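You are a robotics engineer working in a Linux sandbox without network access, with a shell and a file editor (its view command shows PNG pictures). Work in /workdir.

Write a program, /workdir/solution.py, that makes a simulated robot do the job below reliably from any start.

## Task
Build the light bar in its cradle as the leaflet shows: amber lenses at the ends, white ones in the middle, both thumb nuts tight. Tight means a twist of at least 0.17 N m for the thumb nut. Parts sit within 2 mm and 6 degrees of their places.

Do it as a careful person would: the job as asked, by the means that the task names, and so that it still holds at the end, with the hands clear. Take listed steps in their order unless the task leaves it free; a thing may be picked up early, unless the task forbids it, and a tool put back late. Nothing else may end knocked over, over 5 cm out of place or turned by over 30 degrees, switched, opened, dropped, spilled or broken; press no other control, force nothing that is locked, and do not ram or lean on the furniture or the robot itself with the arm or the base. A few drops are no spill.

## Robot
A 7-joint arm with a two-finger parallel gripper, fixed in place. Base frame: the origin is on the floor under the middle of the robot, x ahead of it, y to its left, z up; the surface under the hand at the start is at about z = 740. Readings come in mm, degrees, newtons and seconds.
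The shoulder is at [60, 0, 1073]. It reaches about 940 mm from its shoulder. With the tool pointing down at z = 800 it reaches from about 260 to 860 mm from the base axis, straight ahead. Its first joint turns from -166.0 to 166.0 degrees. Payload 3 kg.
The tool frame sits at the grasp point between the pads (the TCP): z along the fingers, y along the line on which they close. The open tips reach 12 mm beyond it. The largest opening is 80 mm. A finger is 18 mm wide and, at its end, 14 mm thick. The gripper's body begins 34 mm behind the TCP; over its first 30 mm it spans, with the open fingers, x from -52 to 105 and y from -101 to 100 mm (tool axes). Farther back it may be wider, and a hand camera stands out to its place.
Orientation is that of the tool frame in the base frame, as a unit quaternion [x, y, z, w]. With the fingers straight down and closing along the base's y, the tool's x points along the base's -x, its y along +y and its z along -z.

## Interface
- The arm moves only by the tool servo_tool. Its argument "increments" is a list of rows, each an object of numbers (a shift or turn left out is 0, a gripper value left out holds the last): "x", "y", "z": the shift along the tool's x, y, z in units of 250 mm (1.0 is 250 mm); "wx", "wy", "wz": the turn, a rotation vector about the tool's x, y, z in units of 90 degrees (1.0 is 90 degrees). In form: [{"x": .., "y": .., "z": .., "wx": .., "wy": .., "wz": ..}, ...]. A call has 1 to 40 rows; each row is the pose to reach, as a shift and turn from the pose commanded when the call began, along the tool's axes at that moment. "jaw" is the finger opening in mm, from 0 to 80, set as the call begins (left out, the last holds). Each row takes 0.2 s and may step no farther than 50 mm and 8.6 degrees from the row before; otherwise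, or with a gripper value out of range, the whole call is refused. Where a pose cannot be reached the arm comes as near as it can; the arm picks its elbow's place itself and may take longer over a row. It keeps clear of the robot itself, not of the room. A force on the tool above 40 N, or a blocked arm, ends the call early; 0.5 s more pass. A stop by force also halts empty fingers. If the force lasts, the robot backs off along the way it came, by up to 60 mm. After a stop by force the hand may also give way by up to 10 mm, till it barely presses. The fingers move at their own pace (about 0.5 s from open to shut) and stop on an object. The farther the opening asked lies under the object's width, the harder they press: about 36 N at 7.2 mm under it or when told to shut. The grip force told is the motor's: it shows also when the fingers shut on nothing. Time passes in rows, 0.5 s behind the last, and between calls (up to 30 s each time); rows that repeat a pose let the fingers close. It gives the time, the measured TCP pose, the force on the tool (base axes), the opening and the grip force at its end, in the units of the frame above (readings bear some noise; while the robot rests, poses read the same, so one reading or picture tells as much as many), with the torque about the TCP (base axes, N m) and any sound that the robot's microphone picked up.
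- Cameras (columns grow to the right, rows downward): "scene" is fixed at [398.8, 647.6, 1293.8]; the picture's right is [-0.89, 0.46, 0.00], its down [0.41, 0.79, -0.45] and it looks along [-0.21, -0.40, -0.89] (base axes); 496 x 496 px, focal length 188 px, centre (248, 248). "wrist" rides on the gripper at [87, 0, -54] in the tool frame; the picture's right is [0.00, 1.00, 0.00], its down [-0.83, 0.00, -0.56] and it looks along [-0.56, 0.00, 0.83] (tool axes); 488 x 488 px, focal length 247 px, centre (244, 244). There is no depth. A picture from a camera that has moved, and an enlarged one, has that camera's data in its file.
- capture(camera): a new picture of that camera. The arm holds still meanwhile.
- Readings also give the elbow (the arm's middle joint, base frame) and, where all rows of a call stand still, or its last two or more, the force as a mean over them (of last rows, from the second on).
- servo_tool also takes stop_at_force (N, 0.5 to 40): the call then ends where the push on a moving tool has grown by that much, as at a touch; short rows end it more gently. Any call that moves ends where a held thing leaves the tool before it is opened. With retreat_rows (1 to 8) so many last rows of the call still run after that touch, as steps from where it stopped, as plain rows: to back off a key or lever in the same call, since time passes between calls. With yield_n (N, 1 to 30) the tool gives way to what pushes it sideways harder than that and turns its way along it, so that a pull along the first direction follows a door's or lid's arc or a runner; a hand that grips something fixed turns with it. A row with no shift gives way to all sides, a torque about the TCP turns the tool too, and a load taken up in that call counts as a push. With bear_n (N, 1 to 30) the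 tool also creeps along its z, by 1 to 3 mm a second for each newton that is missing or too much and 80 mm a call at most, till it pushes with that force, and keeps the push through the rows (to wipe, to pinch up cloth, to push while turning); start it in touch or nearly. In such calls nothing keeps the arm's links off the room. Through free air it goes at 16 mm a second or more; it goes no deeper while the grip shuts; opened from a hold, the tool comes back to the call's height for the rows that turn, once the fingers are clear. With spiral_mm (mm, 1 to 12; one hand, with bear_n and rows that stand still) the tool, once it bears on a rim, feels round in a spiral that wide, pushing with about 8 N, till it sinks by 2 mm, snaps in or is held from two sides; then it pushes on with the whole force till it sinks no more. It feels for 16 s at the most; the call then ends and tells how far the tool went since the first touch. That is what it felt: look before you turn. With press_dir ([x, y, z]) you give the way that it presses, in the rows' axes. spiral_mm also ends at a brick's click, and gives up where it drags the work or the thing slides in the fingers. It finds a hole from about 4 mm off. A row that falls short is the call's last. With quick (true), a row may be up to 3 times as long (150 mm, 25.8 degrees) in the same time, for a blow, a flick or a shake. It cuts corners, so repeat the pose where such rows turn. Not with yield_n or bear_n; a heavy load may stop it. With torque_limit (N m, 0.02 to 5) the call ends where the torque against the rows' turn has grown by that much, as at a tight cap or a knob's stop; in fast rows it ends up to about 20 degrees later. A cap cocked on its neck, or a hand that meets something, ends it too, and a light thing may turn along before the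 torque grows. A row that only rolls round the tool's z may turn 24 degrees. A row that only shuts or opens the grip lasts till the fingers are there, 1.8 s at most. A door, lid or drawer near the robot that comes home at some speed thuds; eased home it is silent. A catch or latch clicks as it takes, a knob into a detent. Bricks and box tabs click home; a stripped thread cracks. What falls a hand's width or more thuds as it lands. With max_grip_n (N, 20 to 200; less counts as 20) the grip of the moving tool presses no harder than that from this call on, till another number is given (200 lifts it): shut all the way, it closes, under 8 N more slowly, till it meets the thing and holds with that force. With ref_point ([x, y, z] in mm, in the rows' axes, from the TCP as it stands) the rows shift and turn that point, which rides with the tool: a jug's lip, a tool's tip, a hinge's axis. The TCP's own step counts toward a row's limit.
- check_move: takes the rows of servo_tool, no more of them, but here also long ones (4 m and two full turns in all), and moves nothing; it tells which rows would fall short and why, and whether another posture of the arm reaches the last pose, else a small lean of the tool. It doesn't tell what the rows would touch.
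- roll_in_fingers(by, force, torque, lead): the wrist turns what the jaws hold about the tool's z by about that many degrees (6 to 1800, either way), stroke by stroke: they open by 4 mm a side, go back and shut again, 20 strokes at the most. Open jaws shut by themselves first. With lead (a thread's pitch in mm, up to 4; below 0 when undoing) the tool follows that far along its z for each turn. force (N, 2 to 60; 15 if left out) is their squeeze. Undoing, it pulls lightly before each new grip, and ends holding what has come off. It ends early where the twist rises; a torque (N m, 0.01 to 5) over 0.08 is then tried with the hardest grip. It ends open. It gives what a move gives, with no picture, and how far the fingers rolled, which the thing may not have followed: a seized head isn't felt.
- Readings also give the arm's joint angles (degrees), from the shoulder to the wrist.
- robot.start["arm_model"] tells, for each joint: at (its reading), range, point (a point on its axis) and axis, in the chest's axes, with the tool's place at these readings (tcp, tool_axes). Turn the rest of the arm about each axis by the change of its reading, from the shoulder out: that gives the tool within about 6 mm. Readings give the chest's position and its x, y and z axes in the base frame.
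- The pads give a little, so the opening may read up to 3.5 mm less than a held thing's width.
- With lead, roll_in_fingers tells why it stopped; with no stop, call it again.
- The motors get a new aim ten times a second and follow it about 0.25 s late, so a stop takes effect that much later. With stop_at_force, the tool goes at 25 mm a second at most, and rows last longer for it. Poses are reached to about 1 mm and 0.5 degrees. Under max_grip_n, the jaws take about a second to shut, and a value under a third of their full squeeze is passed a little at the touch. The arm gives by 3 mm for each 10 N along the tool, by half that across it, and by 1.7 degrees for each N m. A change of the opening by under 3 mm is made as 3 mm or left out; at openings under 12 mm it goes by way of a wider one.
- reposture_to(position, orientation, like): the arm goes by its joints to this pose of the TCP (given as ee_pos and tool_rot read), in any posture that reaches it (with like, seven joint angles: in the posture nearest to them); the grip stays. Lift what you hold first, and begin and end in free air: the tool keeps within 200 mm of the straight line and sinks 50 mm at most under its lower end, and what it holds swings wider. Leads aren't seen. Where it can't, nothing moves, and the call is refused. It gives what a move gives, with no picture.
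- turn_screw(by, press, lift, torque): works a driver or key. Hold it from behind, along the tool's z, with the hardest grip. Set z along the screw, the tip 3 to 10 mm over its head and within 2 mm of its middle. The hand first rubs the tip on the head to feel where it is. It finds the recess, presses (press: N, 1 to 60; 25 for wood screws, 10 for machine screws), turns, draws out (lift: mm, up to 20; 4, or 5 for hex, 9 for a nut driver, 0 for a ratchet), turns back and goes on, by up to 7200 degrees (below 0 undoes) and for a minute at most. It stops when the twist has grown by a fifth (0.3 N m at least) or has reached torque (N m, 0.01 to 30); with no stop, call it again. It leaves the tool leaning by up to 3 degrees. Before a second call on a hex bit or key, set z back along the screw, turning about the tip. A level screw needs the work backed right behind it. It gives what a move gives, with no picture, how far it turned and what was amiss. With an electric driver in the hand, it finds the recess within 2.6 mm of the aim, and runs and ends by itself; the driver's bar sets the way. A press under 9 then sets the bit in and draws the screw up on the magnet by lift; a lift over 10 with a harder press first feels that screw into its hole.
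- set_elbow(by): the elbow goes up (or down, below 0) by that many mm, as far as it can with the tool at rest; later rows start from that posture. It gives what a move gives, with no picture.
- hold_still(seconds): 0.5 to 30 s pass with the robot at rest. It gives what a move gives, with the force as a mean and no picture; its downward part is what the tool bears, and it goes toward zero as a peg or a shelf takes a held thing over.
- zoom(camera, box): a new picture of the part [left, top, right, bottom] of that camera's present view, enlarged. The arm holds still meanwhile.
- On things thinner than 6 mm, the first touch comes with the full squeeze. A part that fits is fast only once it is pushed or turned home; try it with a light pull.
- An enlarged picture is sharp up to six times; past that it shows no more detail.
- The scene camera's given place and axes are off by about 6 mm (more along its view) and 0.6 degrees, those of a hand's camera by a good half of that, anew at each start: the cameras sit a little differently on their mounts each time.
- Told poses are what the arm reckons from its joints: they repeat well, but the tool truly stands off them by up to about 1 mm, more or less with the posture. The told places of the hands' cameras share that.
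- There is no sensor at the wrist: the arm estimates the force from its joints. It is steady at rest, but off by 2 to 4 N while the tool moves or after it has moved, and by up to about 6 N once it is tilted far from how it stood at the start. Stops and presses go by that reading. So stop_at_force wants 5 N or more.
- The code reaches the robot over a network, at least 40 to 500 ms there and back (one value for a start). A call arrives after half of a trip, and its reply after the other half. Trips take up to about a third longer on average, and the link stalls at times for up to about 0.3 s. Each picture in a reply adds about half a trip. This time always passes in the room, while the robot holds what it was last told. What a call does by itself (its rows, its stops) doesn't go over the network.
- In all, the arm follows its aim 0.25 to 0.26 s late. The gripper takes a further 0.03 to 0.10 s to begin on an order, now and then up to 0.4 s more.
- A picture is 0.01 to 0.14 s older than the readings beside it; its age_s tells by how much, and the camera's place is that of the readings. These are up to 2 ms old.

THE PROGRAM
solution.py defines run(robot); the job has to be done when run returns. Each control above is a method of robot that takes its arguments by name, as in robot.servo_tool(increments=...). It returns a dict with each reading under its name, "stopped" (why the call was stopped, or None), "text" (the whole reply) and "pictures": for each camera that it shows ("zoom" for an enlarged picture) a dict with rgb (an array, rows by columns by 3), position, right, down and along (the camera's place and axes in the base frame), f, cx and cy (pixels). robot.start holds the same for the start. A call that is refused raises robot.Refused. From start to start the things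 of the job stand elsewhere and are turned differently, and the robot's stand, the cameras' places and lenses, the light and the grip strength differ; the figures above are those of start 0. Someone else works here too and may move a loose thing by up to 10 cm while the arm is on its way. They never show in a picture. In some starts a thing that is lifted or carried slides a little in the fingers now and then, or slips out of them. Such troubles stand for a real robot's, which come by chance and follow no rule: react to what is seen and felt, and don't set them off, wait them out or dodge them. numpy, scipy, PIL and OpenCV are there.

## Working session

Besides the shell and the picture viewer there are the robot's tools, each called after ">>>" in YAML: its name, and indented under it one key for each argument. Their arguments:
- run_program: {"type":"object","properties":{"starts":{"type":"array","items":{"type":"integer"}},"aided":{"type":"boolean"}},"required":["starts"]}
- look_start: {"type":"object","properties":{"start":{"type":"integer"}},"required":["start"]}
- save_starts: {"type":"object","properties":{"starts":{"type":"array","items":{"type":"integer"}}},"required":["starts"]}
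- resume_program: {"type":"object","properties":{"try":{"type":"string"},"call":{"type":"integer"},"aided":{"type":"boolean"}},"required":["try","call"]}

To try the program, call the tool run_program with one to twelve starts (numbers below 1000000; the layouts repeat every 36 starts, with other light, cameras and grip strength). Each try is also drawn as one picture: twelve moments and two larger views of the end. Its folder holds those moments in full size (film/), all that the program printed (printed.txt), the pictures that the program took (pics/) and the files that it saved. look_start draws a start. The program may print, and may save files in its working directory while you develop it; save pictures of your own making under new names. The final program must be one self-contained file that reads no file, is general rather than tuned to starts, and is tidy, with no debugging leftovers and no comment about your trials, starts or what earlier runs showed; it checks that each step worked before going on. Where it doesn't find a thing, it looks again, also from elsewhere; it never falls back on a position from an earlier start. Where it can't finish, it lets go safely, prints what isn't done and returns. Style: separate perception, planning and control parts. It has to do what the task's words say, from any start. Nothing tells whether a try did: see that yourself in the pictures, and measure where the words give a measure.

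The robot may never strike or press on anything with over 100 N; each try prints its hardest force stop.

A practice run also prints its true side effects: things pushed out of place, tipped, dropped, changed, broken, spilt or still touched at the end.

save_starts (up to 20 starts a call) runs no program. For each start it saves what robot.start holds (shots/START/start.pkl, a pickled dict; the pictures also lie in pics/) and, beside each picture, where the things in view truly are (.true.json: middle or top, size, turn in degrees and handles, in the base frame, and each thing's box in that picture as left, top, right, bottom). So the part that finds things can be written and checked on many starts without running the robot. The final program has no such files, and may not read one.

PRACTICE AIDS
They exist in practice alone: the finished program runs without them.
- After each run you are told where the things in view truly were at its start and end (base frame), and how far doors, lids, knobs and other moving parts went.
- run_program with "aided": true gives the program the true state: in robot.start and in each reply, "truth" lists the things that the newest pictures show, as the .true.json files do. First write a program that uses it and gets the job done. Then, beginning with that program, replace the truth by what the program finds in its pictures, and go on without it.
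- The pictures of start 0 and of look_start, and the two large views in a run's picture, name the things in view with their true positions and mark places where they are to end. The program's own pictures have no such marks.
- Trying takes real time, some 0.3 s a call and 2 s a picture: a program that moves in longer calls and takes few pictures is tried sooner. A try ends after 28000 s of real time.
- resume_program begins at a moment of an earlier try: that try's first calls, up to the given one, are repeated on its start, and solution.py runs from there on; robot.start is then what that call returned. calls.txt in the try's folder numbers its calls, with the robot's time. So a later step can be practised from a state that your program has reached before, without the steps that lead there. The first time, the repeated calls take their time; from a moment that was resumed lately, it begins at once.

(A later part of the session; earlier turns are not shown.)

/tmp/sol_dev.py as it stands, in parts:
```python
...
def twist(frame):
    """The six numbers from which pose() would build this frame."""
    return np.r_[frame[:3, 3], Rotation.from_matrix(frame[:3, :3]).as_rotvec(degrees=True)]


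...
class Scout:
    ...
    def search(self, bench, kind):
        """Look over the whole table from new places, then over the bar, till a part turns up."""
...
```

>>> run_program:
  starts: [0,1,3,5,6,7,10,12,13,15,20,22]
  aided: true

```text
start 0: the program ran to its end; ended at 1141 s after 357 calls; force stops 0; side effects: none; picture: runs/017_start0/film.png
truly, at the start (base frame, mm): finned heat sink middle [213.0, 392.0, 776.0], turned -39.0 degrees; driver block middle [608.0, 154.0, 753.0], turned -63.0 degrees; square led module middle [158.0, 674.0, 747.0], turned 142.0 degrees; square reflector middle [-10.0, 623.0, 748.0], turned 84.0 degrees; amber lens middle [455.0, 143.0, 746.0], turned -39.0 degrees; square led module middle [95.0, 592.0, 747.0], turned 55.0 degrees; square reflector middle [88.0, 722.0, 748.0], turned 125.0 degrees; white lens middle [531.0, 63.0, 746.0], turned 96.0 degrees; square led module middle [250.0, 795.0, 747.0], turned 16.0 degrees; square reflector middle [47.0, 671.0, 748.0], turned 118.0 degrees; white lens middle [508.0, 197.0, 746.0], turned -77.0 degrees; square led module middle [60.0, 523.0, 747.0], turned -152.0 degrees; square reflector middle [103.0, 838.0, 748.0], turned -53.0 degrees; amber lens middle [710.0, 275.0, 746.0], turned 18.0 degrees; window cover middle [358.0, 585.0, 759.0], turned 133.0 degrees; end block middle [514.0, 423.0, 758.0], turned 106.0 degrees
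truly, at the end (base frame, mm): finned heat sink middle [327.0, 468.0, 782.0], turned -45.0 degrees; amber lens middle [396.0, 399.0, 798.0], turned -45.0 degrees; white lens middle [359.0, 435.0, 798.0], turned -45.0 degrees; white lens middle [295.0, 500.0, 798.0], turned -45.0 degrees; amber lens middle [258.0, 536.0, 798.0], turned 45.0 degrees; window cover middle [327.0, 468.0, 790.0], turned -45.0 degrees; end block middle [424.0, 371.0, 788.0], turned -45.0 degrees; thumb nut middle [424.0, 371.0, 814.0], turned 177.0 degrees; thumb nut middle [230.0, 565.0, 814.0], turned 46.0 degrees; leaflet middle [504.0, 661.0, 873.0], turned -45.0 degrees
LED module at +97 mm: no LED module can be got at
amber lens at -97 mm: the part does not sit in its place
The light bar is built and both thumb nuts are tight.

start 1: the program ran to its end; ended at 863 s after 283 calls; force stops 0; side effects: none; picture: runs/017_start1/film.png
truly, at the start (base frame, mm): finned heat sink middle [233.0, 385.0, 776.0], turned -32.0 degrees; driver block middle [401.0, 247.0, 753.0], turned 26.0 degrees; square led module middle [57.0, 550.0, 747.0], turned 43.0 degrees; square reflector middle [227.0, 839.0, 748.0], turned -91.0 degrees; amber lens middle [544.0, 201.0, 746.0], turned -151.0 degrees; square led module middle [160.0, 646.0, 747.0], turned -59.0 degrees; square reflector middle [50.0, 644.0, 748.0], turned 82.0 degrees; white lens middle [486.0, 157.0, 746.0], turned 48.0 degrees; square led module middle [-8.0, 587.0, 747.0], turned -71.0 degrees; square reflector middle [-19.0, 698.0, 748.0], turned -87.0 degrees; white lens middle [559.0, 118.0, 746.0], turned 40.0 degrees; square led module middle [99.0, 770.0, 747.0], turned 180.0 degrees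; square reflector middle [237.0, 702.0, 748.0], turned -127.0 degrees; amber lens middle [639.0, 239.0, 746.0], turned 148.0 degrees; window cover middle [431.0, 564.0, 759.0], turned -48.0 degrees; end block middle [356.0, 531.0, 758.0], turned -122.0 degrees
truly, at the end (base frame, mm): finned heat sink middle [327.0, 468.0, 782.0], turned -45.0 degrees; amber lens middle [259.0, 537.0, 798.0], turned 45.0 degrees; white lens middle [296.0, 499.0, 798.0], turned 45.0 degrees; white lens middle [359.0, 435.0, 798.0], turned -135.0 degrees; amber lens middle [396.0, 400.0, 798.0], turned 135.0 degrees; window cover middle [328.0, 467.0, 790.0], turned 135.0 degrees; thumb nut middle [424.0, 371.0, 814.0], turned -148.0 degrees; thumb nut middle [230.0, 565.0, 814.0], turned 76.0 degrees; leaflet middle [535.0, 687.0, 873.0], turned -42.0 degrees
The light bar is built and both thumb nuts are tight.

start 3: the program ran to its end; ended at 907 s after 294 calls; force stops 0; side effects: none; picture: runs/017_start3/film.png
truly, at the start (base frame, mm): finned heat sink middle [299.0, 248.0, 776.0], turned 128.0 degrees; driver block middle [509.0, 180.0, 753.0], turned 128.0 degrees; square led module middle [116.0, 461.0, 747.0], turned -139.0 degrees; square reflector middle [178.0, 511.0, 748.0], turned 159.0 degrees; amber lens middle [598.0, 146.0, 746.0], turned -20.0 degrees; square led module middle [191.0, 415.0, 747.0], turned -132.0 degrees; square reflector middle [320.0, 723.0, 748.0], turned 95.0 degrees; white lens middle [459.0, 37.0, 746.0], turned -114.0 degrees; square led module middle [56.0, 629.0, 747.0], turned 72.0 degrees; square reflector middle [251.0, 615.0, 748.0], turned 8.0 degrees; white lens middle [687.0, 203.0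, 746.0], turned -166.0 degrees; square led module middle [-11.0, 524.0, 747.0], turned -131.0 degrees; square reflector middle [177.0, 793.0, 748.0], turned -115.0 degrees; amber lens middle [798.0, 302.0, 746.0], turned -7.0 degrees; window cover middle [452.0, 459.0, 759.0], turned -40.0 degrees; end block middle [689.0, 53.0, 758.0], turned -32.0 degrees
truly, at the end (base frame, mm): finned heat sink middle [362.0, 362.0, 782.0], turned 135.0 degrees; amber lens middle [293.0, 430.0, 798.0], turned -135.0 degrees; white lens middle [331.0, 394.0, 798.0], turned -45.0 degrees; white lens middle [394.0, 330.0, 798.0], turned 45.0 degrees; amber lens middle [430.0, 293.0, 798.0], turned -45.0 degrees; window cover middle [362.0, 362.0, 790.0], turned -45.0 degrees; thumb nut middle [459.0, 265.0, 814.0], turned 11.0 degrees; thumb nut middle [265.0, 458.0, 814.0], turned -79.0 degrees; leaflet middle [619.0, 570.0, 873.0], turned -50.0 degrees
The light bar is built and both thumb nuts are tight.

start 5: the program ran to its end; ended at 893 s after 291 calls; force stops 0; side effects: none; picture: runs/017_start5/film.png
truly, at the start (base frame, mm): finned heat sink middle [259.0, 319.0, 776.0], turned 137.0 degrees; driver block middle [477.0, 108.0, 753.0], turned 62.0 degrees; square led module middle [-3.0, 576.0, 747.0], turned 134.0 degrees; square reflector middle [62.0, 497.0, 748.0], turned -52.0 degrees; amber lens middle [585.0, 95.0, 746.0], turned -35.0 degrees; square led module middle [150.0, 683.0, 747.0], turned -156.0 degrees; square reflector middle [266.0, 621.0, 748.0], turned -2.0 degrees; white lens middle [519.0, 20.0, 746.0], turned 21.0 degrees; square led module middle [184.0, 575.0, 747.0], turned 159.0 degrees; square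 reflector middle [250.0, 777.0, 748.0], turned -128.0 degrees; white lens middle [647.0, 135.0, 746.0], turned -14.0 degrees; square led module middle [104.0, 778.0, 747.0], turned -109.0 degrees; square reflector middle [92.0, 613.0, 748.0], turned 16.0 degrees; amber lens middle [713.0, 225.0, 746.0], turned -161.0 degrees; window cover middle [427.0, 487.0, 759.0], turned -46.0 degrees; end block middle [645.0, 312.0, 758.0], turned -113.0 degrees
truly, at the end (base frame, mm): finned heat sink middle [327.0, 397.0, 782.0], turned 135.0 degrees; amber lens middle [396.0, 329.0, 798.0], turned -45.0 degrees; white lens middle [359.0, 365.0, 798.0], turned -135.0 degrees; white lens middle [295.0, 429.0, 798.0], turned 45.0 degrees; amber lens middle [259.0, 466.0, 798.0], turned 45.0 degrees; window cover middle [327.0, 397.0, 790.0], turned 135.0 degrees; thumb nut middle [230.0, 494.0, 814.0], turned 32.0 degrees; thumb nut middle [424.0, 300.0, 814.0], turned 46.0 degrees; leaflet middle [577.0, 613.0, 873.0], turned -40.0 degrees
The light bar is built and both thumb nuts are tight.

start 6: the program ran to its end; ended at 1297 s after 305 calls; force stops 0; side effects: none; picture: runs/017_start6/film.png
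truly, at the start (base frame, mm): finned heat sink middle [394.0, -70.0, 776.0], turned -138.0 degrees; driver block middle [58.0, -383.0, 753.0], turned -129.0 degrees; square led module middle [642.0, 102.0, 747.0], turned 159.0 degrees; square reflector middle [558.0, 89.0, 748.0], turned 141.0 degrees; amber lens middle [181.0, -322.0, 746.0], turned -102.0 degrees; square led module middle [688.0, 56.0, 747.0], turned -46.0 degrees; square reflector middle [663.0, 201.0, 748.0], turned 34.0 degrees; white lens middle [211.0, -469.0, 746.0], turned -85.0 degrees; square led module middle [751.0, 143.0, 747.0], turned -123.0 degrees; square reflector middle [800.0, -112.0, 748.0], turned -143.0 degrees; white lens middle [400.0, -531.0, 746.0], turned 176.0 degrees; square led module middle [689.0, -130.0, 747.0], turned -61.0 degrees; square reflector middle [782.0, 64.0, 748.0], turned 84.0 degrees; amber lens middle [230.0, -556.0, 746.0], turned 158.0 degrees; window cover middle [531.0, -270.0, 759.0], turned 46.0 degrees; end block middle [209.0, -225.0, 758.0], turned 84.0 degrees
truly, at the end (base frame, mm): finned heat sink middle [468.0, -185.0, 782.0], turned 45.0 degrees; amber lens middle [400.0, -254.0, 798.0], turned -135.0 degrees; white lens middle [436.0, -217.0, 798.0], turned 135.0 degrees; white lens middle [500.0, -154.0, 798.0], turned -135.0 degrees; amber lens middle [536.0, -117.0, 798.0], turned 45.0 degrees; window cover middle [468.0, -186.0, 790.0], turned -135.0 degrees; end block middle [371.0, -282.0, 788.0], turned 45.0 degrees; thumb nut middle [565.0, -89.0, 814.0], turned -139.0 degrees; thumb nut middle [371.0, -282.0, 814.0], turned 60.0 degrees; leaflet middle [702.0, -390.0, 873.0], turned -134.0 degrees
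end block at -137 mm: the part slipped out of the fingers
The light bar is built and both thumb nuts are tight.

start 7: the program ran to its end; ended at 1068 s after 303 calls; force stops 0; side effects: none; picture: runs/017_start7/film.png
truly, at the start (base frame, mm): finned heat sink middle [336.0, 228.0, 776.0], turned -44.0 degrees; driver block middle [558.0, -15.0, 753.0], turned 64.0 degrees; square led module middle [198.0, 391.0, 747.0], turned -58.0 degrees; square reflector middle [28.0, 535.0, 748.0], turned 121.0 degrees; amber lens middle [669.0, 95.0, 746.0], turned 84.0 degrees; square led module middle [88.0, 657.0, 747.0], turned 38.0 degrees; square reflector middle [213.0, 723.0, 748.0], turned 66.0 degrees; white lens middle [640.0, 23.0, 746.0], turned 26.0 degrees; square led module middle [303.0, 759.0, 747.0], turned -26.0 degrees; square reflector middle [126.0, 588.0, 748.0], turned 38.0 degrees; white lens middle [756.0, 265.0, 746.0], turned 32.0 degrees; square led module middle [272.0, 539.0, 747.0], turned 101.0 degrees; square reflector middle [109.0, 512.0, 748.0], turned -159.0 degrees; amber lens middle [782.0, 70.0, 746.0], turned -33.0 degrees; window cover middle [444.0, 484.0, 759.0], turned -46.0 degrees; end block middle [561.0, 166.0, 758.0], turned 129.0 degrees
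truly, at the end (base frame, mm): finned heat sink middle [433.0, 362.0, 782.0], turned -45.0 degrees; amber lens middle [364.0, 429.0, 798.0], turned -45.0 degrees; white lens middle [465.0, 330.0, 798.0], turned 135.0 degrees; white lens middle [401.0, 393.0, 798.0], turned 45.0 degrees; amber lens middle [501.0, 293.0, 798.0], turned -45.0 degrees; window cover middle [433.0, 362.0, 790.0], turned 135.0 degrees; thumb nut middle [530.0, 265.0, 814.0], turned -92.0 degrees; thumb nut middle [336.0, 459.0, 814.0], turned 17.0 degrees; leaflet middle [623.0, 641.0, 873.0], turned -55.0 degrees
The light bar is built and both thumb nuts are tight.

start 10: the program ran to its end; ended at 1091 s after 282 calls; force stops 0; side effects: none; picture: runs/017_start10/film.png
truly, at the start (base frame, mm): finned heat sink middle [301.0, 183.0, 776.0], turned -90.0 degrees; driver block middle [410.0, -80.0, 753.0], turned -141.0 degrees; square led module middle [565.0, 389.0, 747.0], turned 8.0 degrees; square reflector middle [463.0, 426.0, 748.0], turned 115.0 degrees; amber lens middle [396.0, -188.0, 746.0], turned -65.0 degrees; square led module middle [380.0, 464.0, 747.0], turned 130.0 degrees; square reflector middle [724.0, 345.0, 748.0], turned 136.0 degrees; white lens middle [384.0, -257.0, 746.0], turned -9.0 degrees; square led module middle [547.0, 548.0, 747.0], turned -179.0 degrees; square reflector middle [304.0, 500.0, 748.0], turned 107.0 degrees; white lens middle [485.0, -215.0, 746.0], turned -67.0 degrees; square led module middle [377.0, 301.0, 747.0], turned -168.0 degrees; square reflector middle [477.0, 504.0, 748.0], turned 55.0 degrees; amber lens middle [589.0, -190.0, 746.0], turned 118.0 degrees; window cover middle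 [603.0, 141.0, 759.0], turned -93.0 degrees; end block middle [307.0, -100.0, 758.0], turned 82.0 degrees
truly, at the end (base frame, mm): finned heat sink middle [462.0, 150.0, 782.0], turned 90.0 degrees; amber lens middle [463.0, 54.0, 798.0], turned -90.0 degrees; white lens middle [463.0, 105.0, 798.0], turned -180.0 degrees; white lens middle [463.0, 195.0, 798.0], turned 0.0 degrees; amber lens middle [462.0, 247.0, 798.0], turned -90.0 degrees; window cover middle [462.0, 150.0, 790.0], turned 89.0 degrees; end block middle [463.0, 287.0, 788.0], turned -91.0 degrees; thumb nut middle [462.0, 287.0, 814.0], turned -89.0 degrees; thumb nut middle [623.0, -57.0, 746.0], turned 62.0 degrees; leaflet middle [759.0, 77.0, 873.0], turned -90.0 degrees
Stopped: the thumb nut does not come tight. Not done: thumb nut at -137 mm, thumb nut at +137 mm.

start 12: the program ran to its end; ended at 770 s after 263 calls; force stops 0; side effects: none; picture: runs/017_start12/film.png
truly, at the start (base frame, mm): finned heat sink middle [426.0, 95.0, 776.0], turned -81.0 degrees; driver block middle [433.0, -167.0, 753.0], turned -164.0 degrees; square led module middle [409.0, 332.0, 747.0], turned -58.0 degrees; square reflector middle [423.0, 435.0, 748.0], turned 162.0 degrees; amber lens middle [520.0, -252.0, 746.0], turned -131.0 degrees; square led module middle [621.0, 337.0, 747.0], turned 100.0 degrees; square reflector middle [663.0, 427.0, 748.0], turned -128.0 degrees; white lens middle [411.0, -246.0, 746.0], turned 113.0 degrees; square led module middle [696.0, 328.0, 747.0], turned -19.0 degrees; square reflector middle [516.0, 411.0, 748.0], turned 155.0 degrees; white lens middle [597.0, -229.0, 746.0], turned 168.0 degrees; square led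 module middle [555.0, 508.0, 747.0], turned -8.0 degrees; square reflector middle [432.0, 546.0, 748.0], turned 48.0 degrees; amber lens middle [636.0, -298.0, 746.0], turned -113.0 degrees; window cover middle [689.0, 114.0, 759.0], turned -96.0 degrees; end block middle [583.0, -131.0, 758.0], turned -112.0 degrees
truly, at the end (base frame, mm): finned heat sink middle [562.0, 100.0, 782.0], turned -90.0 degrees; amber lens middle [562.0, 2.0, 798.0], turned -91.0 degrees; white lens middle [562.0, 54.0, 798.0], turned 0.0 degrees; amber lens middle [563.0, 196.0, 798.0], turned 90.0 degrees; window cover middle [563.0, 99.0, 790.0], turned 90.0 degrees; end block middle [562.0, 236.0, 788.0], turned -90.0 degrees; thumb nut middle [562.0, -37.0, 814.0], turned -136.0 degrees; leaflet middle [880.0, 102.0, 873.0], turned -94.0 degrees
The light bar is built and both thumb nuts are tight.

start 13: the program ran to its end; ended at 949 s after 302 calls; force stops 0; side effects: none; picture: runs/017_start13/film.png
truly, at the start (base frame, mm): finned heat sink middle [214.0, 407.0, 776.0], turned -44.0 degrees; driver block middle [347.0, 228.0, 753.0], turned 139.0 degrees; square led module middle [-11.0, 549.0, 747.0], turned 157.0 degrees; square reflector middle [-56.0, 660.0, 748.0], turned 20.0 degrees; amber lens middle [469.0, 260.0, 746.0], turned 5.0 degrees; square led module middle [87.0, 574.0, 747.0], turned -73.0 degrees; square reflector middle [36.0, 634.0, 748.0], turned 113.0 degrees; white lens middle [490.0, 163.0, 746.0], turned -49.0 degrees; square led module middle [152.0, 731.0, 747.0], turned 144.0 degrees; square reflector middle [13.0, 812.0, 748.0], turned -57.0 degrees; white lens middle [569.0, 401.0, 746.0], turned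 -157.0 degrees; square led module middle [52.0, 758.0, 747.0], turned -51.0 degrees; square reflector middle [236.0, 741.0, 748.0], turned -167.0 degrees; amber lens middle [716.0, 374.0, 746.0], turned 154.0 degrees; window cover middle [383.0, 572.0, 759.0], turned -38.0 degrees; end block middle [556.0, 110.0, 758.0], turned -43.0 degrees
truly, at the end (base frame, mm): finned heat sink middle [291.0, 503.0, 782.0], turned -45.0 degrees; amber lens middle [224.0, 572.0, 798.0], turned -135.0 degrees; white lens middle [261.0, 535.0, 798.0], turned -45.0 degrees; white lens middle [323.0, 471.0, 798.0], turned 135.0 degrees; amber lens middle [360.0, 434.0, 798.0], turned 135.0 degrees; window cover middle [291.0, 504.0, 790.0], turned 135.0 degrees; thumb nut middle [195.0, 600.0, 814.0], turned -101.0 degrees; thumb nut middle [388.0, 406.0, 814.0], turned -152.0 degrees; leaflet middle [547.0, 695.0, 873.0], turned -50.0 degrees
LED module at +97 mm: the part slipped out of the fingers
end block at +137 mm: the part slipped out of the fingers
The light bar is built and both thumb nuts are tight.

start 15: the program ran to its end; ended at 1292 s after 297 calls; force stops 0; side effects: none; picture: runs/017_start15/film.png
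truly, at the start (base frame, mm): finned heat sink middle [332.0, 189.0, 776.0], turned -102.0 degrees; driver block middle [346.0, -19.0, 753.0], turned -104.0 degrees; square led module middle [310.0, 487.0, 747.0], turned 28.0 degrees; square reflector middle [458.0, 584.0, 748.0], turned -27.0 degrees; amber lens middle [388.0, -209.0, 746.0], turned -59.0 degrees; square led module middle [397.0, 437.0, 747.0], turned 96.0 degrees; square reflector middle [573.0, 438.0, 748.0], turned 114.0 degrees; white lens middle [305.0, -145.0, 746.0], turned 11.0 degrees; square led module middle [502.0, 487.0, 747.0], turned -108.0 degrees; square reflector middle [553.0, 612.0, 748.0], turned 17.0 degrees; white lens middle [467.0, -86.0, 746.0], turned -93.0 degrees; square led module middle [700.0, 550.0, 747.0], turned -168.0 degrees; square reflector middle [685.0, 480.0, 748.0], turned -105.0 degrees; amber lens middle [497.0, -154.0, 746.0], turned -61.0 degrees; window cover middle [565.0, 218.0, 759.0], turned -95.0 degrees; end block middle [676.0, -229.0, 758.0], turned -39.0 degrees
truly, at the end (base frame, mm): finned heat sink middle [462.0, 200.0, 782.0], turned 90.0 degrees; amber lens middle [462.0, 297.0, 798.0], turned -180.0 degrees; white lens middle [462.0, 155.0, 798.0], turned -90.0 degrees; white lens middle [462.0, 244.0, 798.0], turned -89.0 degrees; amber lens middle [462.0, 103.0, 798.0], turned -90.0 degrees; window cover middle [463.0, 200.0, 790.0], turned 90.0 degrees; end block middle [463.0, 338.0, 788.0], turned 90.0 degrees; end block middle [462.0, 64.0, 788.0], turned 90.0 degrees; thumb nut middle [462.0, 337.0, 814.0], turned -90.0 degrees; thumb nut middle [462.0, 63.0, 814.0], turned -148.0 degrees; leaflet middle [755.0, 157.0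, 873.0], turned -96.0 degrees
Stopped: the thumb nut does not come tight. Not done: thumb nut at +137 mm.

start 20: the program ran to its end; ended at 1149 s after 478 calls; force stops 0; side effects: none; picture: runs/017_start20/film.png
truly, at the start (base frame, mm): finned heat sink middle [330.0, 119.0, 776.0], turned -89.0 degrees; driver block middle [360.0, -214.0, 753.0], turned 93.0 degrees; square led module middle [404.0, 554.0, 747.0], turned -137.0 degrees; square reflector middle [326.0, 513.0, 748.0], turned -95.0 degrees; amber lens middle [518.0, -38.0, 746.0], turned 51.0 degrees; square led module middle [356.0, 337.0, 747.0], turned 9.0 degrees; square reflector middle [439.0, 456.0, 748.0], turned -48.0 degrees; white lens middle [310.0, -122.0, 746.0], turned 120.0 degrees; square led module middle [545.0, 415.0, 747.0], turned 60.0 degrees; square reflector middle [678.0, 459.0, 748.0], turned -12.0 degrees; white lens middle [460.0, -154.0, 746.0], turned -53.0 degrees; square led module middle [543.0, 512.0, 747.0], turned 103.0 degrees; square reflector middle [633.0, 579.0, 748.0], turned -4.0 degrees; amber lens middle [608.0, -57.0, 746.0], turned -73.0 degrees; window cover middle [637.0, 225.0, 759.0], turned 93.0 degrees; end block middle [577.0, -231.0, 758.0], turned 171.0 degrees
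truly, at the end (base frame, mm): finned heat sink middle [462.0, 200.0, 782.0], turned -90.0 degrees; amber lens middle [461.0, 103.0, 798.0], turned 90.0 degrees; white lens middle [462.0, 155.0, 798.0], turned 0.0 degrees; white lens middle [461.0, 244.0, 798.0], turned 0.0 degrees; amber lens middle [462.0, 297.0, 798.0], turned 91.0 degrees; window cover middle [462.0, 201.0, 790.0], turned -90.0 degrees; end block middle [462.0, 337.0, 788.0], turned -90.0 degrees; thumb nut middle [462.0, 63.0, 814.0], turned 64.0 degrees; thumb nut middle [462.0, 337.0, 814.0], turned 179.0 degrees; leaflet middle [808.0, 190.0, 873.0], turned -84.0 degrees
The light bar is built and both thumb nuts are tight.

start 22: the program ran to its end; ended at 885 s after 302 calls; force stops 0; side effects: none; picture: runs/017_start22/film.png
truly, at the start (base frame, mm): finned heat sink middle [343.0, 175.0, 776.0], turned -95.0 degrees; driver block middle [364.0, -74.0, 753.0], turned -47.0 degrees; square led module middle [309.0, 393.0, 747.0], turned 122.0 degrees; square reflector middle [417.0, 437.0, 748.0], turned 115.0 degrees; amber lens middle [306.0, -186.0, 746.0], turned 107.0 degrees; square led module middle [537.0, 388.0, 747.0], turned 63.0 degrees; square reflector middle [477.0, 586.0, 748.0], turned 175.0 degrees; white lens middle [399.0, -251.0, 746.0], turned 54.0 degrees; square led module middle [638.0, 372.0, 747.0], turned -91.0 degrees; square reflector middle [333.0, 497.0, 748.0], turned 6.0 degrees; white lens middle [494.0, -127.0, 746.0], turned 164.0 degrees; square led module middle [632.0, 544.0, 747.0], turned -106.0 degrees; square reflector middle [637.0, 449.0, 748.0], turned -25.0 degrees; amber lens middle [675.0, -172.0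, 746.0], turned -87.0 degrees; window cover middle [587.0, 165.0, 759.0], turned -98.0 degrees; end block middle [701.0, -73.0, 758.0], turned -87.0 degrees
truly, at the end (base frame, mm): finned heat sink middle [462.0, 150.0, 782.0], turned 90.0 degrees; amber lens middle [463.0, 53.0, 798.0], turned 90.0 degrees; white lens middle [463.0, 105.0, 798.0], turned -90.0 degrees; white lens middle [462.0, 195.0, 798.0], turned 180.0 degrees; amber lens middle [462.0, 247.0, 798.0], turned 90.0 degrees; window cover middle [461.0, 150.0, 790.0], turned 90.0 degrees; end block middle [461.0, 287.0, 788.0], turned -90.0 degrees; thumb nut middle [462.0, 287.0, 814.0], turned -100.0 degrees; thumb nut middle [462.0, 13.0, 814.0], turned 43.0 degrees; leaflet middle [794.0, 191.0, 873.0], turned -92.0 degrees
The light bar is built and both thumb nuts are tight.
```

```bash
cd /workdir/runs; sed -n '/== thumb nut/,$p' 017_start10/log.txt | cut -c1-420 | head -30; echo; sed -n '/PROBE/,$p' 017_start3/log.txt | cut -c1-100;  sed -n '/PROBE/,$p' 017_start7/log.txt | cut -c1-420
```

```text
[244 p94] == thumb nut at -137 mm t 508.5 real 723
[247 p95] look [ 0.82 -0.09  0.27  0.02  0.05  0.  ] 0.7 53
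[247 p95] grasp [572.45 -52.71] 515 leans [ 0. -0.] 36 9 False
[249 p95]     shut [572.5, -53.6, 754.6] F [3.2, -0.7, 2.8] w 22.9 35.0 
[252 p96] held [ 0.3  -0.02  0.12 -0.11  0.09 -0.  ] 0.86 49
[252 p96] bar [ 0.06  0.64  6.3  -0.    0.   -0.09] 0.87 10
[253 p96]     in [461.9, 287.9, 828.5] F [2.5, -1.6, 3.3] w 22.6 34.6 stopped in row 7: 
[254 p97] held [ 0.02 -0.08  0.29 -0.04  0.01 -0.  ] 0.84 41
[254 p97] seated [ 0.2  -0.55  6.59 -0.    0.04  0.21]
[256 p98] placed [ 0.39 -0.33  6.43 -0.12 -0.3  -0.  ] 0.8 53
[257 p99] placed [ 0.43 -0.34  6.35 -0.1  -0.27 -0.  ] 0.79 53
[259 p99] roll ['ee_pos: [462.5, 286.7, 827.4]', 'force: [3.3, -1.6, 1.3]', 'torque: [0.14, 0.27, 0.09]', 'gripper_width: 36.3', 'finger_force: 0.0', 'fingers rolled: 1090.0', 'strokes: 7']
[260 p100] placed [-0.13 -0.18  3.57 -0.08  0.    0.  ] 0.81 52
[262 p100] roll ['ee_pos: [462.3, 286.7, 824.8]', 'force: [1.2, -0.8, 3.1]', 'torque: [-0.11, 0.09, 0.21]', 'gripper_width: 35.5', 'finger_force: 0.0', 'fingers rolled: 1080.0', 'strokes: 7']
[263 p101] placed [-0.04 -0.2   0.57 -0.01  0.07  0.  ] 0.81 53
[265 p101] roll ['ee_pos: [462.6, 287.1, 822.9]', 'force: [2.8, 0.2, 2.5]', 'torque: [-0.23, 0.27, 0.19]', 'gripper_width: 35.1', 'finger_force: 0.0', 'fingers rolled: 900.0', 'strokes: 6']
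[266 p102] placed [-0.19 -0.17  0.72 -0.02  0.02  0.  ] 0.81 53
[268 p102] roll ['ee_pos: [461.7, 287.3, 823.7]', 'force: [2.3, -1.1, 1.9]', 'torque: [-0.01, 0.25, 0.08]', 'gripper_width: 36.3', 'finger_force: 0.0', 'fingers rolled: 721.0', 'strokes: 6']
[269 p103] placed [-0.49 -0.59  0.48 -0.   -0.03  0.  ] 0.8 53
[271 p103] roll ['ee_pos: [463.1, 287.1, 822.6]', 'force: [1.8, -2.6, 1.9]', 'torque: [0.15, 0.16, 0.12]', 'gripper_width: 36.3', 'finger_force: 0.0', 'fingers rolled: 900.0', 'strokes: 6']
[272 p104] placed [-0.21 -0.09  0.72 -0.02  0.1   0.  ] 0.83 53
[274 p104] roll ['ee_pos: [462.0, 285.9, 823.8]', 'force: [2.1, -1.9, 1.8]', 'torque: [0.19, 0.2, 0.03]', 'gripper_width: 37.4', 'finger_force: 0.0', 'fingers rolled: 900.0', 'strokes: 6']
[275 p105] placed [-0.32 -0.24  0.53 -0.14  0.1  -0.77] 0.88 52
[277 p105] roll ['ee_pos: [462.3, 286.9, 822.8]', 'force: [3.0, 0.8, 3.8]', 'torque: [-0.21, 0.13, 0.11]', 'gripper_width: 36.3', 'finger_force: 0.0', 'fingers rolled: 900.0', 'strokes: 6']
[278 p106] placed [-0.59 -0.35  0.61 -0.    0.11  0.  ] 0.86 52
[280 p106] roll ['ee_pos: [461.9, 285.9, 823.1]', 'force: [1.3, -0.9, 2.4]', 'torque: [0.0, 0.16, 0.03]', 'gripper_width: 36.3', 'finger_force: 0.0', 'fingers rolled: 900.0', 'strokes: 6']
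[282 p106] == end real 1826

[276 p104] PROBE
[278 p104] t0 [0.18, 0.05, 0.08]
[279 p104] undo 1 [0.11, 0.09, -0.05] None
[280 p104] undo 2 [0.05, 0.02, -0.12] None
[281 p104] undo 3 [0.13, 0.18, -0.16] None
[282 p104] undo 4 [0.08, 0.06, -0.17] None
[283 p104] undo 5 [0.08, 0.11, -0.11] None
[284 p104] undo 6 [0.19, 0.16, -0.32] None
[285 p104] undo 7 [0.04, 0.23, -0.28] None
[286 p104] undo 8 [-0.08, 0.2, -0.28] None
[287 p104] undo 9 [-0.09, 0.07, -0.27] None
[288 p104] undo 10 [-0.02, 0.08, -0.27] None
[289 p104] undo 11 [0.13, 0.16, -0.34] None
[290 p104] undo 12 [0.12, 0.05, -0.29] None
[291 p104] undo 13 [0.25, 0.19, -0.29] None
[292 p104] undo 14 [0.17, 0.07, -0.34] None
[294 p104] == end real 1614
[295 p111] PROBE
[296 p111] over 0.4 ['ee_pos: [530.1, 264.6, 823.4]', 'force: [0.8, 1.4, -0.2]', 'torque: [-0.12, 0.17, -0.03]', 'gripper_width: 35.4', 'finger_force: 0.0', 'fingers rolled: 180.0', 'strokes: 3']
[297 p111] over 0.5 ['ee_pos: [530.3, 264.4, 823.6]', 'force: [1.6, 1.4, 0.1]', 'torque: [-0.09, 0.19, 0.08]', 'gripper_width: 35.4', 'finger_force: 0.0', 'fingers rolled: 180.0', 'strokes: 3']
[298 p111] over 0.65 ['ee_pos: [529.9, 264.7, 823.4]', 'force: [0.9, 1.7, 0.6]', 'torque: [-0.25, 0.07, 0.1]', 'gripper_width: 35.4', 'finger_force: 0.0', 'fingers rolled: 180.0', 'strokes: 3']
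[299 p111] over 0.8 ['ee_pos: [530.1, 265.1, 823.4]', 'force: [0.6, 1.0, 0.8]', 'torque: [-0.07, 0.09, 0.06]', 'gripper_width: 35.4', 'finger_force: 0.0', 'fingers rolled: 180.0', 'strokes: 3']
[300 p111] over 1.0 ['ee_pos: [529.0, 265.0, 823.8]', 'force: [0.2, 1.3, 0.0]', 'torque: [-0.23, -0.02, 0.14]', 'gripper_width: 35.4', 'finger_force: 0.1', 'fingers rolled: 180.0', 'strokes: 3']
[301 p111] over 1.4 ['ee_pos: [529.4, 264.9, 823.7]', 'force: [0.8, 1.3, 0.1]', 'torque: [-0.16, 0.05, 0.04]', 'gripper_width: 35.4', 'finger_force: 0.0', 'fingers rolled: 180.0', 'strokes: 3']
[303 p111] == end real 1767
```

```bash
cd /workdir/runs && for s in 0 1 3 5 6 7 12 13 15 20 22; do echo "S$s"; sed -n '/== thumb nut/,$p' 017_start$s/log.txt | python3 -c "
import sys,re
o=''
for l in sys.stdin:
    if ' shut ' in l: o+='\n  F'+l.split()[-1]
    if 'placed' in l: o+=' z'+l.split('[')[2].split()[2]
    if ' roll ' in l: o+=' ('+re.search(r'rolled: ([\d.]+)',l)[1]+'/'+re.search(r'strokes: (\d+)',l)[1]+(' '+re.search(r'(the twist[^\']*)',l)[1][-22:] if 'twist' in l else '')+')'
print(o[1:])"; done; sed -n '/PROBE/,$p' 017_start5/log.txt | cut -c1-100 | awk '{printf "%s ", $(NF-1)}'; echo; sed -n '/PROBE/,$p' 017_start6/log.txt | cut -c1-420; grep -h "roll \[" 017_start1/log.txt | tail -1
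```

```text
S0
  F32.5 z6.26 z6.43 (1100.0/7) z3.31 (900.0/6) z0.77 (492.0/5 o the torque asked for) z0.19
  F35.2 z6.13 z6.06 (950.0/6) z3.83 (900.0/6) z1.01 (900.0/6) z0.22 (755.0/9 o the torque asked for) z0.72
S1
  F31.0 z5.78 z5.74 (1100.0/7) z3.47 (1080.0/7) z0.59 (206.0/5 o the torque asked for) z0.18
  F30.0 z6.2 z6.1 (950.0/6) z3.65 (900.0/6) z1.14 (333.0/4 o the torque asked for) z0.2
S3
  F32.0 z6.34 z6.37 (1110.0/7) z2.99 (900.0/6) z0.9 (152.0/3 o the torque asked for) z0.24
  F29.5 z5.99 z5.97 (960.0/6) z3.09 (900.0/6) z0.86 (333.0/4 o the torque asked for) z0.05
S5
  F42.0 z6.28 z6.27 (1100.0/7) z2.76 (900.0/6) z0.27 (249.0/4 o the torque asked for) z0.38
  F38.1 z6.45 z6.35 (960.0/6) z3.91 (900.0/6) z1.61 (323.0/4 o the torque asked for) z0.41
S6
  F29.9 z6.17 z6.14 (1090.0/7) z3.06 (900.0/6) z0.6 (900.0/6) z0.01 (93.0/3 o the torque asked for) z0.09
  F27.3 z5.98 z6.01 (950.0/6) z3.33 (1080.0/7) z0.41 (721.0/7) z0.05 (321.0/8) z0.52 (543.0/10 o the torque asked for) z0.46
S7
  F41.9 z6.04 z6.07 (1110.0/7) z3.22 (900.0/6) z0.62 (762.0/7 o the torque asked for) z0.15
  F39.3
  F42.9 z6.32 z6.48 (960.0/6) z3.75 (900.0/6) z1.4 (332.0/4 o the torque asked for) z0.47
S12
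  F25.3 z6.15 z6.19 (1100.0/7) z3.36 (1080.0/7) z0.39 (11.0/2 o the torque asked for) z0.44
  F25.4 z6.14 z6.26 (1130.0/7) z3.05 (1052.0/8 o the torque asked for) z0.
S13
  F23.2 z6.01 z6. (1090.0/7) z3.25 (1080.0/7) z0.33 (1.0/2 o the torque asked for) z0.69
  F25.2 z6.31 z6.27 (940.0/6) z3.69 (1080.0/7) z0.85 (156.0/3 o the torque asked for) z0.35
S15
  F21.0 z6.21 z6.19 (1090.0/7) z3.42 (1080.0/7) z0.75 (900.0/6) z0.43 (900.0/6) z0.7 (63.0/3 o the torque asked for) z0.41
  F21.0 z5.82 z5.88 (1090.0/7) z3.32 (1110.0/7) z0.22 (900.0/6) z0.14 (900.0/6) z-0.1 (900.0/6) z0.24 (721.0/6) z0.15 (624.0/6) z0.09 (52.0/2 o the torque asked for)
S20
  F40.8 z6.48 z6.46 (1090.0/7) z3.25 (900.0/6) z0.94 (184.0/4 o the torque asked for) z0.32
  F42.8 z6.18 z6.25 (940.0/6) z3.34 (900.0/6) z1.06 (312.0/5 o the torque asked for) z-0.09
S22
  F22.8 z6.54 z6.6 (1090.0/7) z3.29 (900.0/6) z0.75 (900.0/6) z0.18 (2.0/2 o the torque asked for) z0.56
  F21.8 z6.35 z6.38 (950.0/6) z3.7 (1080.0/7) z0.99 (156.0/3 o the torque asked for) z0.46
p107] 0.04, -0.1] -0.12] -0.18] -0.26] -0.29] -0.23] -0.25] -0.14] -0.16] -0.17] -0.12] -0.13] -0.12] -0.18] real 
[297 p115] PROBE
[298 p115] over 0.4 ['ee_pos: [371.1, -282.2, 823.6]', 'force: [-0.7, 0.8, 0.0]', 'torque: [-0.35, -0.03, -0.06]', 'gripper_width: 36.0', 'finger_force: 0.1', 'fingers rolled: 180.0', 'strokes: 3']
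[299 p115] over 0.5 ['ee_pos: [371.0, -282.3, 824.0]', 'force: [-1.2, 1.6, 0.5]', 'torque: [-0.3, -0.05, -0.04]', 'gripper_width: 36.0', 'finger_force: 0.0', 'fingers rolled: 180.0', 'strokes: 3']
[300 p115] over 0.65 ['ee_pos: [370.9, -281.7, 825.0]', 'force: [-0.9, 2.0, 0.5]', 'torque: [-0.26, 0.03, 0.07]', 'gripper_width: 36.0', 'finger_force: 0.0', 'fingers rolled: 180.0', 'strokes: 3']
[301 p115] over 0.8 ['ee_pos: [370.8, -282.0, 825.6]', 'force: [-0.9, 1.8, 1.0]', 'torque: [-0.44, -0.16, 0.01]', 'gripper_width: 36.0', 'finger_force: 0.0', 'fingers rolled: 180.0', 'strokes: 3']
[302 p115] over 1.0 ['ee_pos: [370.0, -282.1, 826.6]', 'force: [-0.2, 2.1, 0.8]', 'torque: [-0.32, -0.07, -0.05]', 'gripper_width: 37.0', 'finger_force: 0.0', 'fingers rolled: 180.0', 'strokes: 3']
[303 p115] over 1.4 ['ee_pos: [369.9, -282.2, 826.9]', 'force: [-1.9, 1.9, 1.5]', 'torque: [-0.19, -0.2, 0.02]', 'gripper_width: 35.6', 'finger_force: 0.1', 'fingers rolled: 180.0', 'strokes: 3']
[305 p115] == end real 2163
[280 p103] roll ['ee_pos: [424.3, 370.8, 823.3]', 'force: [0.7, 0.0, 1.0]', 'torque: [-0.05, 0.09, -0.28]', 'gripper_width: 35.3', 'finger_force: 0.0', 'fingers rolled: 333.0', 'strokes: 4', 'stopped: the twist at the wrist rose to the torque asked for']
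```

```bash
cd /workdir/runs && for s in 0 1 3 5 6 7 10 12 13 15 20 22; do echo "S$s"; grep '!!' 017_start$s/log.txt | grep -v 'sound' | cut -c1-200 | head -24; done
```

```text
S0
[102 p42] !! trouble no LED module can be got at
[159 p63] !! park [103.62 704.84 739.98]
[186 p72] !! look again
[189 p73] !! look again
[193 p74] !! trouble the part does not sit in its place
[195 p75] !! look again
[198 p76] !! look again
[274 p104] !! park [545.72 404.55 739.77]
[287 p108] !! not in
S1
[137 p54] !! park [200.21 694.99 740.11]
S3
[202 p78] !! park [627.17 308.92 740.32]
S5
[51 p26] !! no approach True [182.26 576.14 740.09  -0.01   0.   158.78]
S6
[86 p38] !! no approach True [ 689.32 -129.97  740.18   -0.01    0.04  118.56]
[200 p79] !! stop [332.66  26.91  26.68   0.06   0.2   47.28] ['ee_pos: [310.7, -303.9, 847.5]', 'force: [-0.4, 0.9, 0.0]', 'torque: [-0.21, 0.0, -0.3]', 'gripper_width: 38.0', 'finger_force: 0.1', 's
[200 p79] !! trouble the part slipped out of the fingers
S7
[167 p66] !! no approach True [639.61  23.34 740.34  -0.04   0.03  25.79]
[212 p83] !! park [680.24 326.11 740.15]
[270 p102] !! park [715.5  290.66 740.11]
S10
[67 p31] !! no approach True [545.98 547.49 740.01   0.01  -0.02   0.75]
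[147 p60] !! park [611.54 349.94 739.73]
S12
S13
[90 p38] !! stop [  65.37 -135.45   31.34   -0.19   -0.04   -1.15] ['ee_pos: [218.1, 386.1, 809.5]', 'force: [-0.5, 1.8, -0.6]', 'torque: [-0.12, 0.03, -0.06]', 'gripper_width: 30.1', 'finger_force: 0
[90 p38] !! trouble the part slipped out of the fingers
[219 p83] !! stop [-40.79  16.7   13.54   0.03  -0.   -42.95] ['ee_pos: [429.1, 389.7, 859.0]', 'force: [-0.8, 0.2, -1.0]', 'torque: [0.04, 0.01, -0.05]', 'gripper_width: 37.5', 'finger_force: 0.1', '
[219 p83] !! trouble the part slipped out of the fingers
S15
[41 p22] !! no approach True [345.67 -19.81 740.57  -0.02   0.04  75.96]
S20
[63 p30] !! no approach True [ 404.53  554.01  740.02   -0.01    0.04 -137.46]
[199 p79] !! park [611.85 -74.8  740.06]
[259 p115] !! no approach True [253.68 233.63 740.46  -0.08   0.01 148.8 ]
[315 p152] !! park [371.62 200.   739.93]
[331 p157] !! not in
[335 p159] !! not in
[339 p161] !! not in
[339 p161] !! park [551.79   0.15 740.03]
[346 p163] !! no approach True [551.89  -0.37 740.     0.     0.   -89.87]
[368 p173] !! look again
[371 p174] !! look again
S22
[37 p20] !! not in
[41 p22] !! not in
[96 p42] !! park [611.95 375.52 740.04]
[218 p84] !! park [ 611.98 -149.48  739.7 ]
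[284 p106] !! not in
```

```bash
cd /workdir/runs && awk -F'[][ ]' '$2>=80 && $2<=112' 017_start0/log.txt | cut -c1-170; echo ...; awk -F'[][ ]' '$2>=172 && $2<=222' 017_start0/log.txt | cut -c1-230
```

```text
[80 p35]     in [357.7, 437.5, 784.6] F [0.0, -0.3, 2.1] w 39.3 33.8 stopped in row 9: 
[81 p36] held [-0.37  0.13  0.2   0.6  -0.24 -0.1 ] 0.7 15
[81 p36] seated [-1.24  0.41  0.47  0.44 -0.22  0.02]
[83 p37] placed [-0.24  0.18  0.09 -0.01 -0.08  0.05] 0.83 36
[83 p37] == LED module at +97 mm t 175.8 real 321
[86 p38] look [-0.41 -0.69  0.09 -0.    0.02 -0.23] 0.96 43
[90 p39] look [ 0.08  0.22 -0.06 -0.01  0.02  0.02] 0.97 43
[94 p40] look [-0.23 -0.19 -0.2   0.01 -0.    0.04] 0.97 43
[98 p41] look [ 0.22  0.13  0.48  0.   -0.03 -0.05] 0.97 43
[102 p42] look [ 0.13 -0.22 -0.04  0.    0.04  0.02] 0.97 43
[102 p42] !! trouble no LED module can be got at
[109 p46] bench [('LED module', 249.0, 795.0, 0.97), ('reflector', 46.0, 671.0, 0.79), ('reflector', -11.0, 624.0, 0.66), ('reflector', 88.0, 723.0, 0.73), ('amber lens',
[112 p47] look [ 0.    0.06  0.1   0.03 -0.   -0.03] 0.97 43
[112 p47] grasp [249.35 794.58] 817 leans [-10.   0.] 54 38 False
...
[172 p67] held [ 0.14 -0.01 -0.06  0.04 -0.09 -0.06] 0.82 38
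[172 p67] seated [-0.02 -0.5  -0.15 -0.12  0.02 -0.48]
[174 p68] placed [-0.43 -0.45  0.47 -0.35  0.09 -0.14] 0.82 61
[174 p68] == amber lens at -97 mm t 352.6 real 532
[177 p69] look [ 0.41 -0.35 -0.28  0.07  0.02  0.1 ] 0.73 64
[177 p69] grasp [709.32 274.84] 705 leans [ 0. -0.] 56 7 False
[179 p69]     shut [709.3, 275.0, 756.7] F [0.1, -0.3, 1.1] w 41.1 33.0 
[182 p70] held [-0.02  0.01 -0.05  0.07 -0.29  0.15] 0.69 52
[182 p70] bar [-0.27 -0.88  6.28  0.   -0.    0.13] 0.68 14
[182 p70] base [-0.75  1.77  0.25 -0.01  0.01  0.05] 0.65 60
[183 p70]     in [257.6, 537.7, 808.9] F [-0.4, -0.2, 1.3] w 41.1 32.8 stopped in row 8: 
[184 p71] held [ 0.21 -0.    0.12  0.12  0.13  0.  ] 0.63 52
[184 p71] seated [-0.37  0.83  0.14  0.18  0.    0.19]
[186 p72] placed [-0.71  2.36  0.4   0.21  0.03 -0.1 ] 0.77 64
[186 p72] !! look again
[189 p73] placed [-1.3   2.5   0.1  -0.59  0.23  0.19] 0.73 64
[189 p73] !! look again
[193 p74] placed [-0.93  2.25 -0.13 -0.33  0.28 -0.1 ] 0.68 65
[193 p74] !! trouble the part does not sit in its place
[195 p75] placed [-0.92  2.32  0.01 -0.2   0.23 -0.03] 0.66 65
[195 p75] !! look again
[198 p76] placed [-1.    2.25  0.24 -0.8  -0.05  0.06] 0.72 67
[198 p76] !! look again
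[202 p77] placed [-0.66  2.18 -0.04 -0.4   0.03 -0.03] 0.65 68
[208 p81] bench [('amber lens', 454.0, 143.0, 0.52), ('white lens', 507.0, 197.0, 0.55), ('white lens', 530.0, 63.0, 0.7), ('end block', 453.0, 268.0, 0.65), ('end block', 514.0, 423.0, 0.52), ('thumb nut', 694.0, 434.0, 0.6), ('t
[212 p83] stray [257.91 538.25 792.15   0.36  -0.11  45.29] [np.float64(0.66), np.float64(0.68)]
[212 p83] stray [257.91 538.27 792.16   0.41  -0.18  45.29] [np.float64(0.66), np.float64(0.68)]
[212 p83] stray [257.91 538.25 792.13   0.35  -0.1   45.29] [np.float64(0.66), np.float64(0.68)]
[212 p83] stray [257.9  538.26 792.21   0.34  -0.13  45.28] [np.float64(0.66), np.float64(0.68)]
[212 p83] stray [257.92 538.25 792.09   0.38  -0.09  45.28] [np.float64(0.66), np.float64(0.68)]
[212 p83] stray [257.9  538.27 792.22   0.37  -0.18  45.28] [np.float64(0.66), np.float64(0.68)]
[215 p84] look [-0.14  0.31  0.1  -0.17  0.05  0.06] 0.71 64
[215 p84] grasp [257.6  538.37] 574 leans [0. 0.] 56 11 False
[217 p84]     shut [257.6, 538.7, 809.1] F [-0.5, 0.4, 1.9] w 41.1 32.9 
[220 p85] held [-0.1  -0.23 -0.    0.22 -0.14 -0.12] 0.69 52
[220 p85] bar [-0.24  0.06  6.22 -0.   -0.01 -0.01] 0.63 14
[220 p85] base [-0.48  0.96  0.25 -0.01  0.01 -0.04] 0.63 60
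[221 p85]     in [258.3, 537.5, 809.2] F [0.1, -0.2, 1.4] w 41.1 32.8 stopped in row 8: 
[222 p86] held [0.04 0.   0.02 0.02 0.   0.03] 0.66 48
[222 p86] seated [-0.27  0.41  0.13  0.14  0.1  -0.13]
```

```bash
cd /workdir/runs && awk -F'[][ ]' '$2>=212 && $2<=392' 017_start20/log.txt | grep -v ' bar \| base ' | cut -c1-260; grep -m1 bench 017_start20/log.txt | cut -c1-900
```

```text
[212 p83] held [ 0.09 -0.09  0.05 -0.15 -0.09  0.51] 0.59 25
[212 p83] seated [ 0.02  0.5   0.52  0.16 -0.14  0.7 ]
[214 p84] placed [ 0.05  0.5   0.24 -0.16  0.    0.3 ] 0.68 28
[214 p84] == end block at +137 mm t 418.4 real 598
[240 p102] bench [('thumb nut', 456.0, -74.0, 0.71), ('window cover', 637.0, 225.0, 0.59), ('thumb nut', 558.0, 130.0, 0.66)]
[256 p114] bench [('thumb nut', 456.0, -74.0, 0.71), ('window cover', 637.0, 225.0, 0.59), ('thumb nut', 558.0, 130.0, 0.66), ('end block', 254.0, 234.0, 0.36)]
[259 p115] look [ 7.45  2.58  0.76 -0.56 10.11 30.37] 0.4 44
[259 p115] !! no approach True [253.68 233.63 740.46  -0.08   0.01 148.8 ]
[265 p119] bench [('thumb nut', 456.0, -74.0, 0.71), ('window cover', 637.0, 225.0, 0.59), ('thumb nut', 558.0, 130.0, 0.66)]
[290 p137] bench [('thumb nut', 456.0, -74.0, 0.71), ('window cover', 637.0, 225.0, 0.59), ('thumb nut', 559.0, 130.0, 0.66)]
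[306 p149] bench [('thumb nut', 456.0, -74.0, 0.71), ('window cover', 637.0, 225.0, 0.59), ('thumb nut', 558.0, 130.0, 0.67)]
[310 p151] stray [462.87 190.19 784.62 -38.94  35.29  84.31] [np.float64(0.48), np.float64(0.56)]
[310 p151] stray [460.06 214.83 779.28  39.22 -35.65  84.01] [np.float64(0.64), np.float64(0.53)]
[313 p152] look [-3.79  0.95 -0.86  3.36  1.25 -5.64] 0.61 39
[313 p152] grasp [459.01 212.92] 452 leans [27. -9.] 62 57 True
[315 p152]     shut [462.0, 194.8, 794.5] F [-1.6, 0.9, 3.0] w 45.0 42.9 
[315 p152] !! park [371.62 200.   739.93]
[317 p153] held [ 7.05  2.73 -0.22 -4.43 -4.26  1.56] 0.51 34
[322 p154] look [-22.46  -6.08  -8.33  -1.14  -9.76   5.12] 0.51 42
[322 p154] grasp [386.15 202.99] 384 leans [-0.  2.] 62 41 False
[324 p154]     shut [391.0, 202.1, 767.3] F [-1.3, 0.3, 1.8] w 43.5 33.6 
[326 p155] held [ 1.31  0.35 -3.23  0.53  5.08  0.38] 0.57 36
[329 p156] held [-0.07 -0.    0.06 -0.07 -0.17 -0.15] 0.47 36
[330 p156]     in [460.3, 59.4, 846.8] F [-0.4, -0.1, 3.7] w 43.5 33.5 stopped in row 15:
[331 p157] held [ 9.42  3.14 -1.12 -0.31 -7.95 -0.56] 0.57 37
[331 p157] seated [ 9.78  2.53 36.42 -0.26 -7.8  -0.6 ]
[331 p157] !! not in
[333 p158] held [-0.12 -0.01  0.11  0.03  0.01 -0.04] 0.58 37
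[334 p158]     in [456.7, 62.3, 846.4] F [-0.9, -0.3, 2.0] w 43.4 33.4 stopped in row 15:
[335 p159] held [ 0.27  0.13 -0.3  -0.19  0.08 -0.1 ] 0.54 37
[335 p159] seated [ 1.4  -0.46 35.45 -0.1   0.23 -0.18]
[335 p159] !! not in
[337 p160] held [-0.32 -0.2   0.31  0.13 -0.02  0.11] 0.54 37
[338 p160]     in [456.8, 61.8, 846.2] F [-2.1, 0.5, 2.0] w 43.4 33.4 stopped in row 15:
[339 p161] held [ 0.31  0.23 -0.33  0.19  0.11  0.06] 0.54 37
[339 p161] seated [ 1.92 -0.54 35.23  0.22  0.32 -0.03]
[339 p161] !! not in
[339 p161] !! park [551.79   0.15 740.03]
[341 p162] held [-0.23 -0.12  0.27 -0.01 -0.09  0.07] 0.58 37
[346 p163] look [-2.95 -2.97 -1.06  0.04 -0.06 -1.09] 0.32 40
[346 p163] !! no approach True [551.89  -0.37 740.     0.     0.   -89.87]
[352 p167] bench [('thumb nut', 456.0, -74.0, 0.71), ('window cover', 637.0, 225.0, 0.59), ('thumb nut', 558.0, 130.0, 0.67), ('end block', 577.0, -231.0, 0.46)]
[355 p168] look [ 0.37 -0.2  -0.02 -0.02 -0.13  0.5 ] 0.65 40
[355 p168] grasp [ 576.17 -230.37] 565 leans [-0. -0.] 62 7 False
[357 p168]     shut [576.5, -230.3, 766.2] F [-2.1, 1.2, 0.7] w 47.5 41.2 
[360 p169] held [-0.76 -0.36  1.44 -0.35  0.37 -0.35] 0.72 39
[361 p169]     in [462.1, 63.1, 795.3] F [-0.6, 1.6, 1.9] w 47.5 40.4 stopped in row 11:
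[362 p170] held [ 0.03  0.04  0.06  0.03 -0.21 -0.06] 0.54 27
[362 p170] seated [-0.08  0.57  0.23 -0.05 -0.06 -0.1 ]
[364 p171] placed [ 0.19  0.47  0.35 -0.18 -0.05  0.43] 0.62 29
[364 p171] == window cover t 652.4 real 931
[367 p172] placed [ 0.03  0.97  0.29 -0.12 -0.27  0.43] 0.59 32
[367 p172] placed [ 0.12  0.67  0.03  0.16  0.02 -0.18] 0.59 14
[367 p172] placed [ 0.08  0.52  0.74 -0.09 -0.26 -0.12] 0.63 68
[367 p172] placed [ 0.26  0.66  1.61 -0.3  -0.01  0.07] 0.69 64
[367 p172] placed [ 0.66 -0.13  0.34  0.34  0.51  0.36] 0.7 68
[367 p172] placed [0.25 0.04 0.41 0.24 0.49 0.56] 0.62 56
[367 p172] placed [ 0.7  -2.21 -4.33  1.96  1.63  0.85] 0.32 50
[368 p173] placed [-0.13  0.24 -0.69  0.24 -0.1  -0.12] 0.28 62
[368 p173] !! look again
[371 p174] placed [-5.14  0.16  0.62  1.03 -0.75  0.14] 0.29 62
[371 p174] !! look again
[375 p175] placed [-3.53 -0.56  6.97  3.06 -2.74  0.12] 0.45 54
[26 p17] bench [('heat sink', 330.0, 120.0, 0.68), ('driver block', 360.0, -214.0, 0.73), ('LED module', 356.0, 337.0, 0.78), ('LED module', 545.0, 416.0, 0.87), ('LED module', 543.0, 513.0, 0.81), ('LED module', 405.0, 554.0, 0.86), ('reflector', 440.0, 456.0, 0.6), ('reflector', 679.0, 459.0, 0.67), ('reflector', 633.0, 580.0, 0.64), ('reflector', 326.0, 513.0, 0.67), ('amber lens', 608.0, -57.0, 0.59), ('amber lens', 518.0, -38.0, 0.54), ('white lens', 460.0, -153.0, 0.56), ('white lens', 311.0, -122.0, 0.48), ('end block', 801.0, -77.0, 0.42), ('window cover', 638.0, 226.0, 0.48), ('thumb nut', 456.0, -74.0, 0.71), ('thumb nut', 559.0, 130.0, 0.65)]
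```

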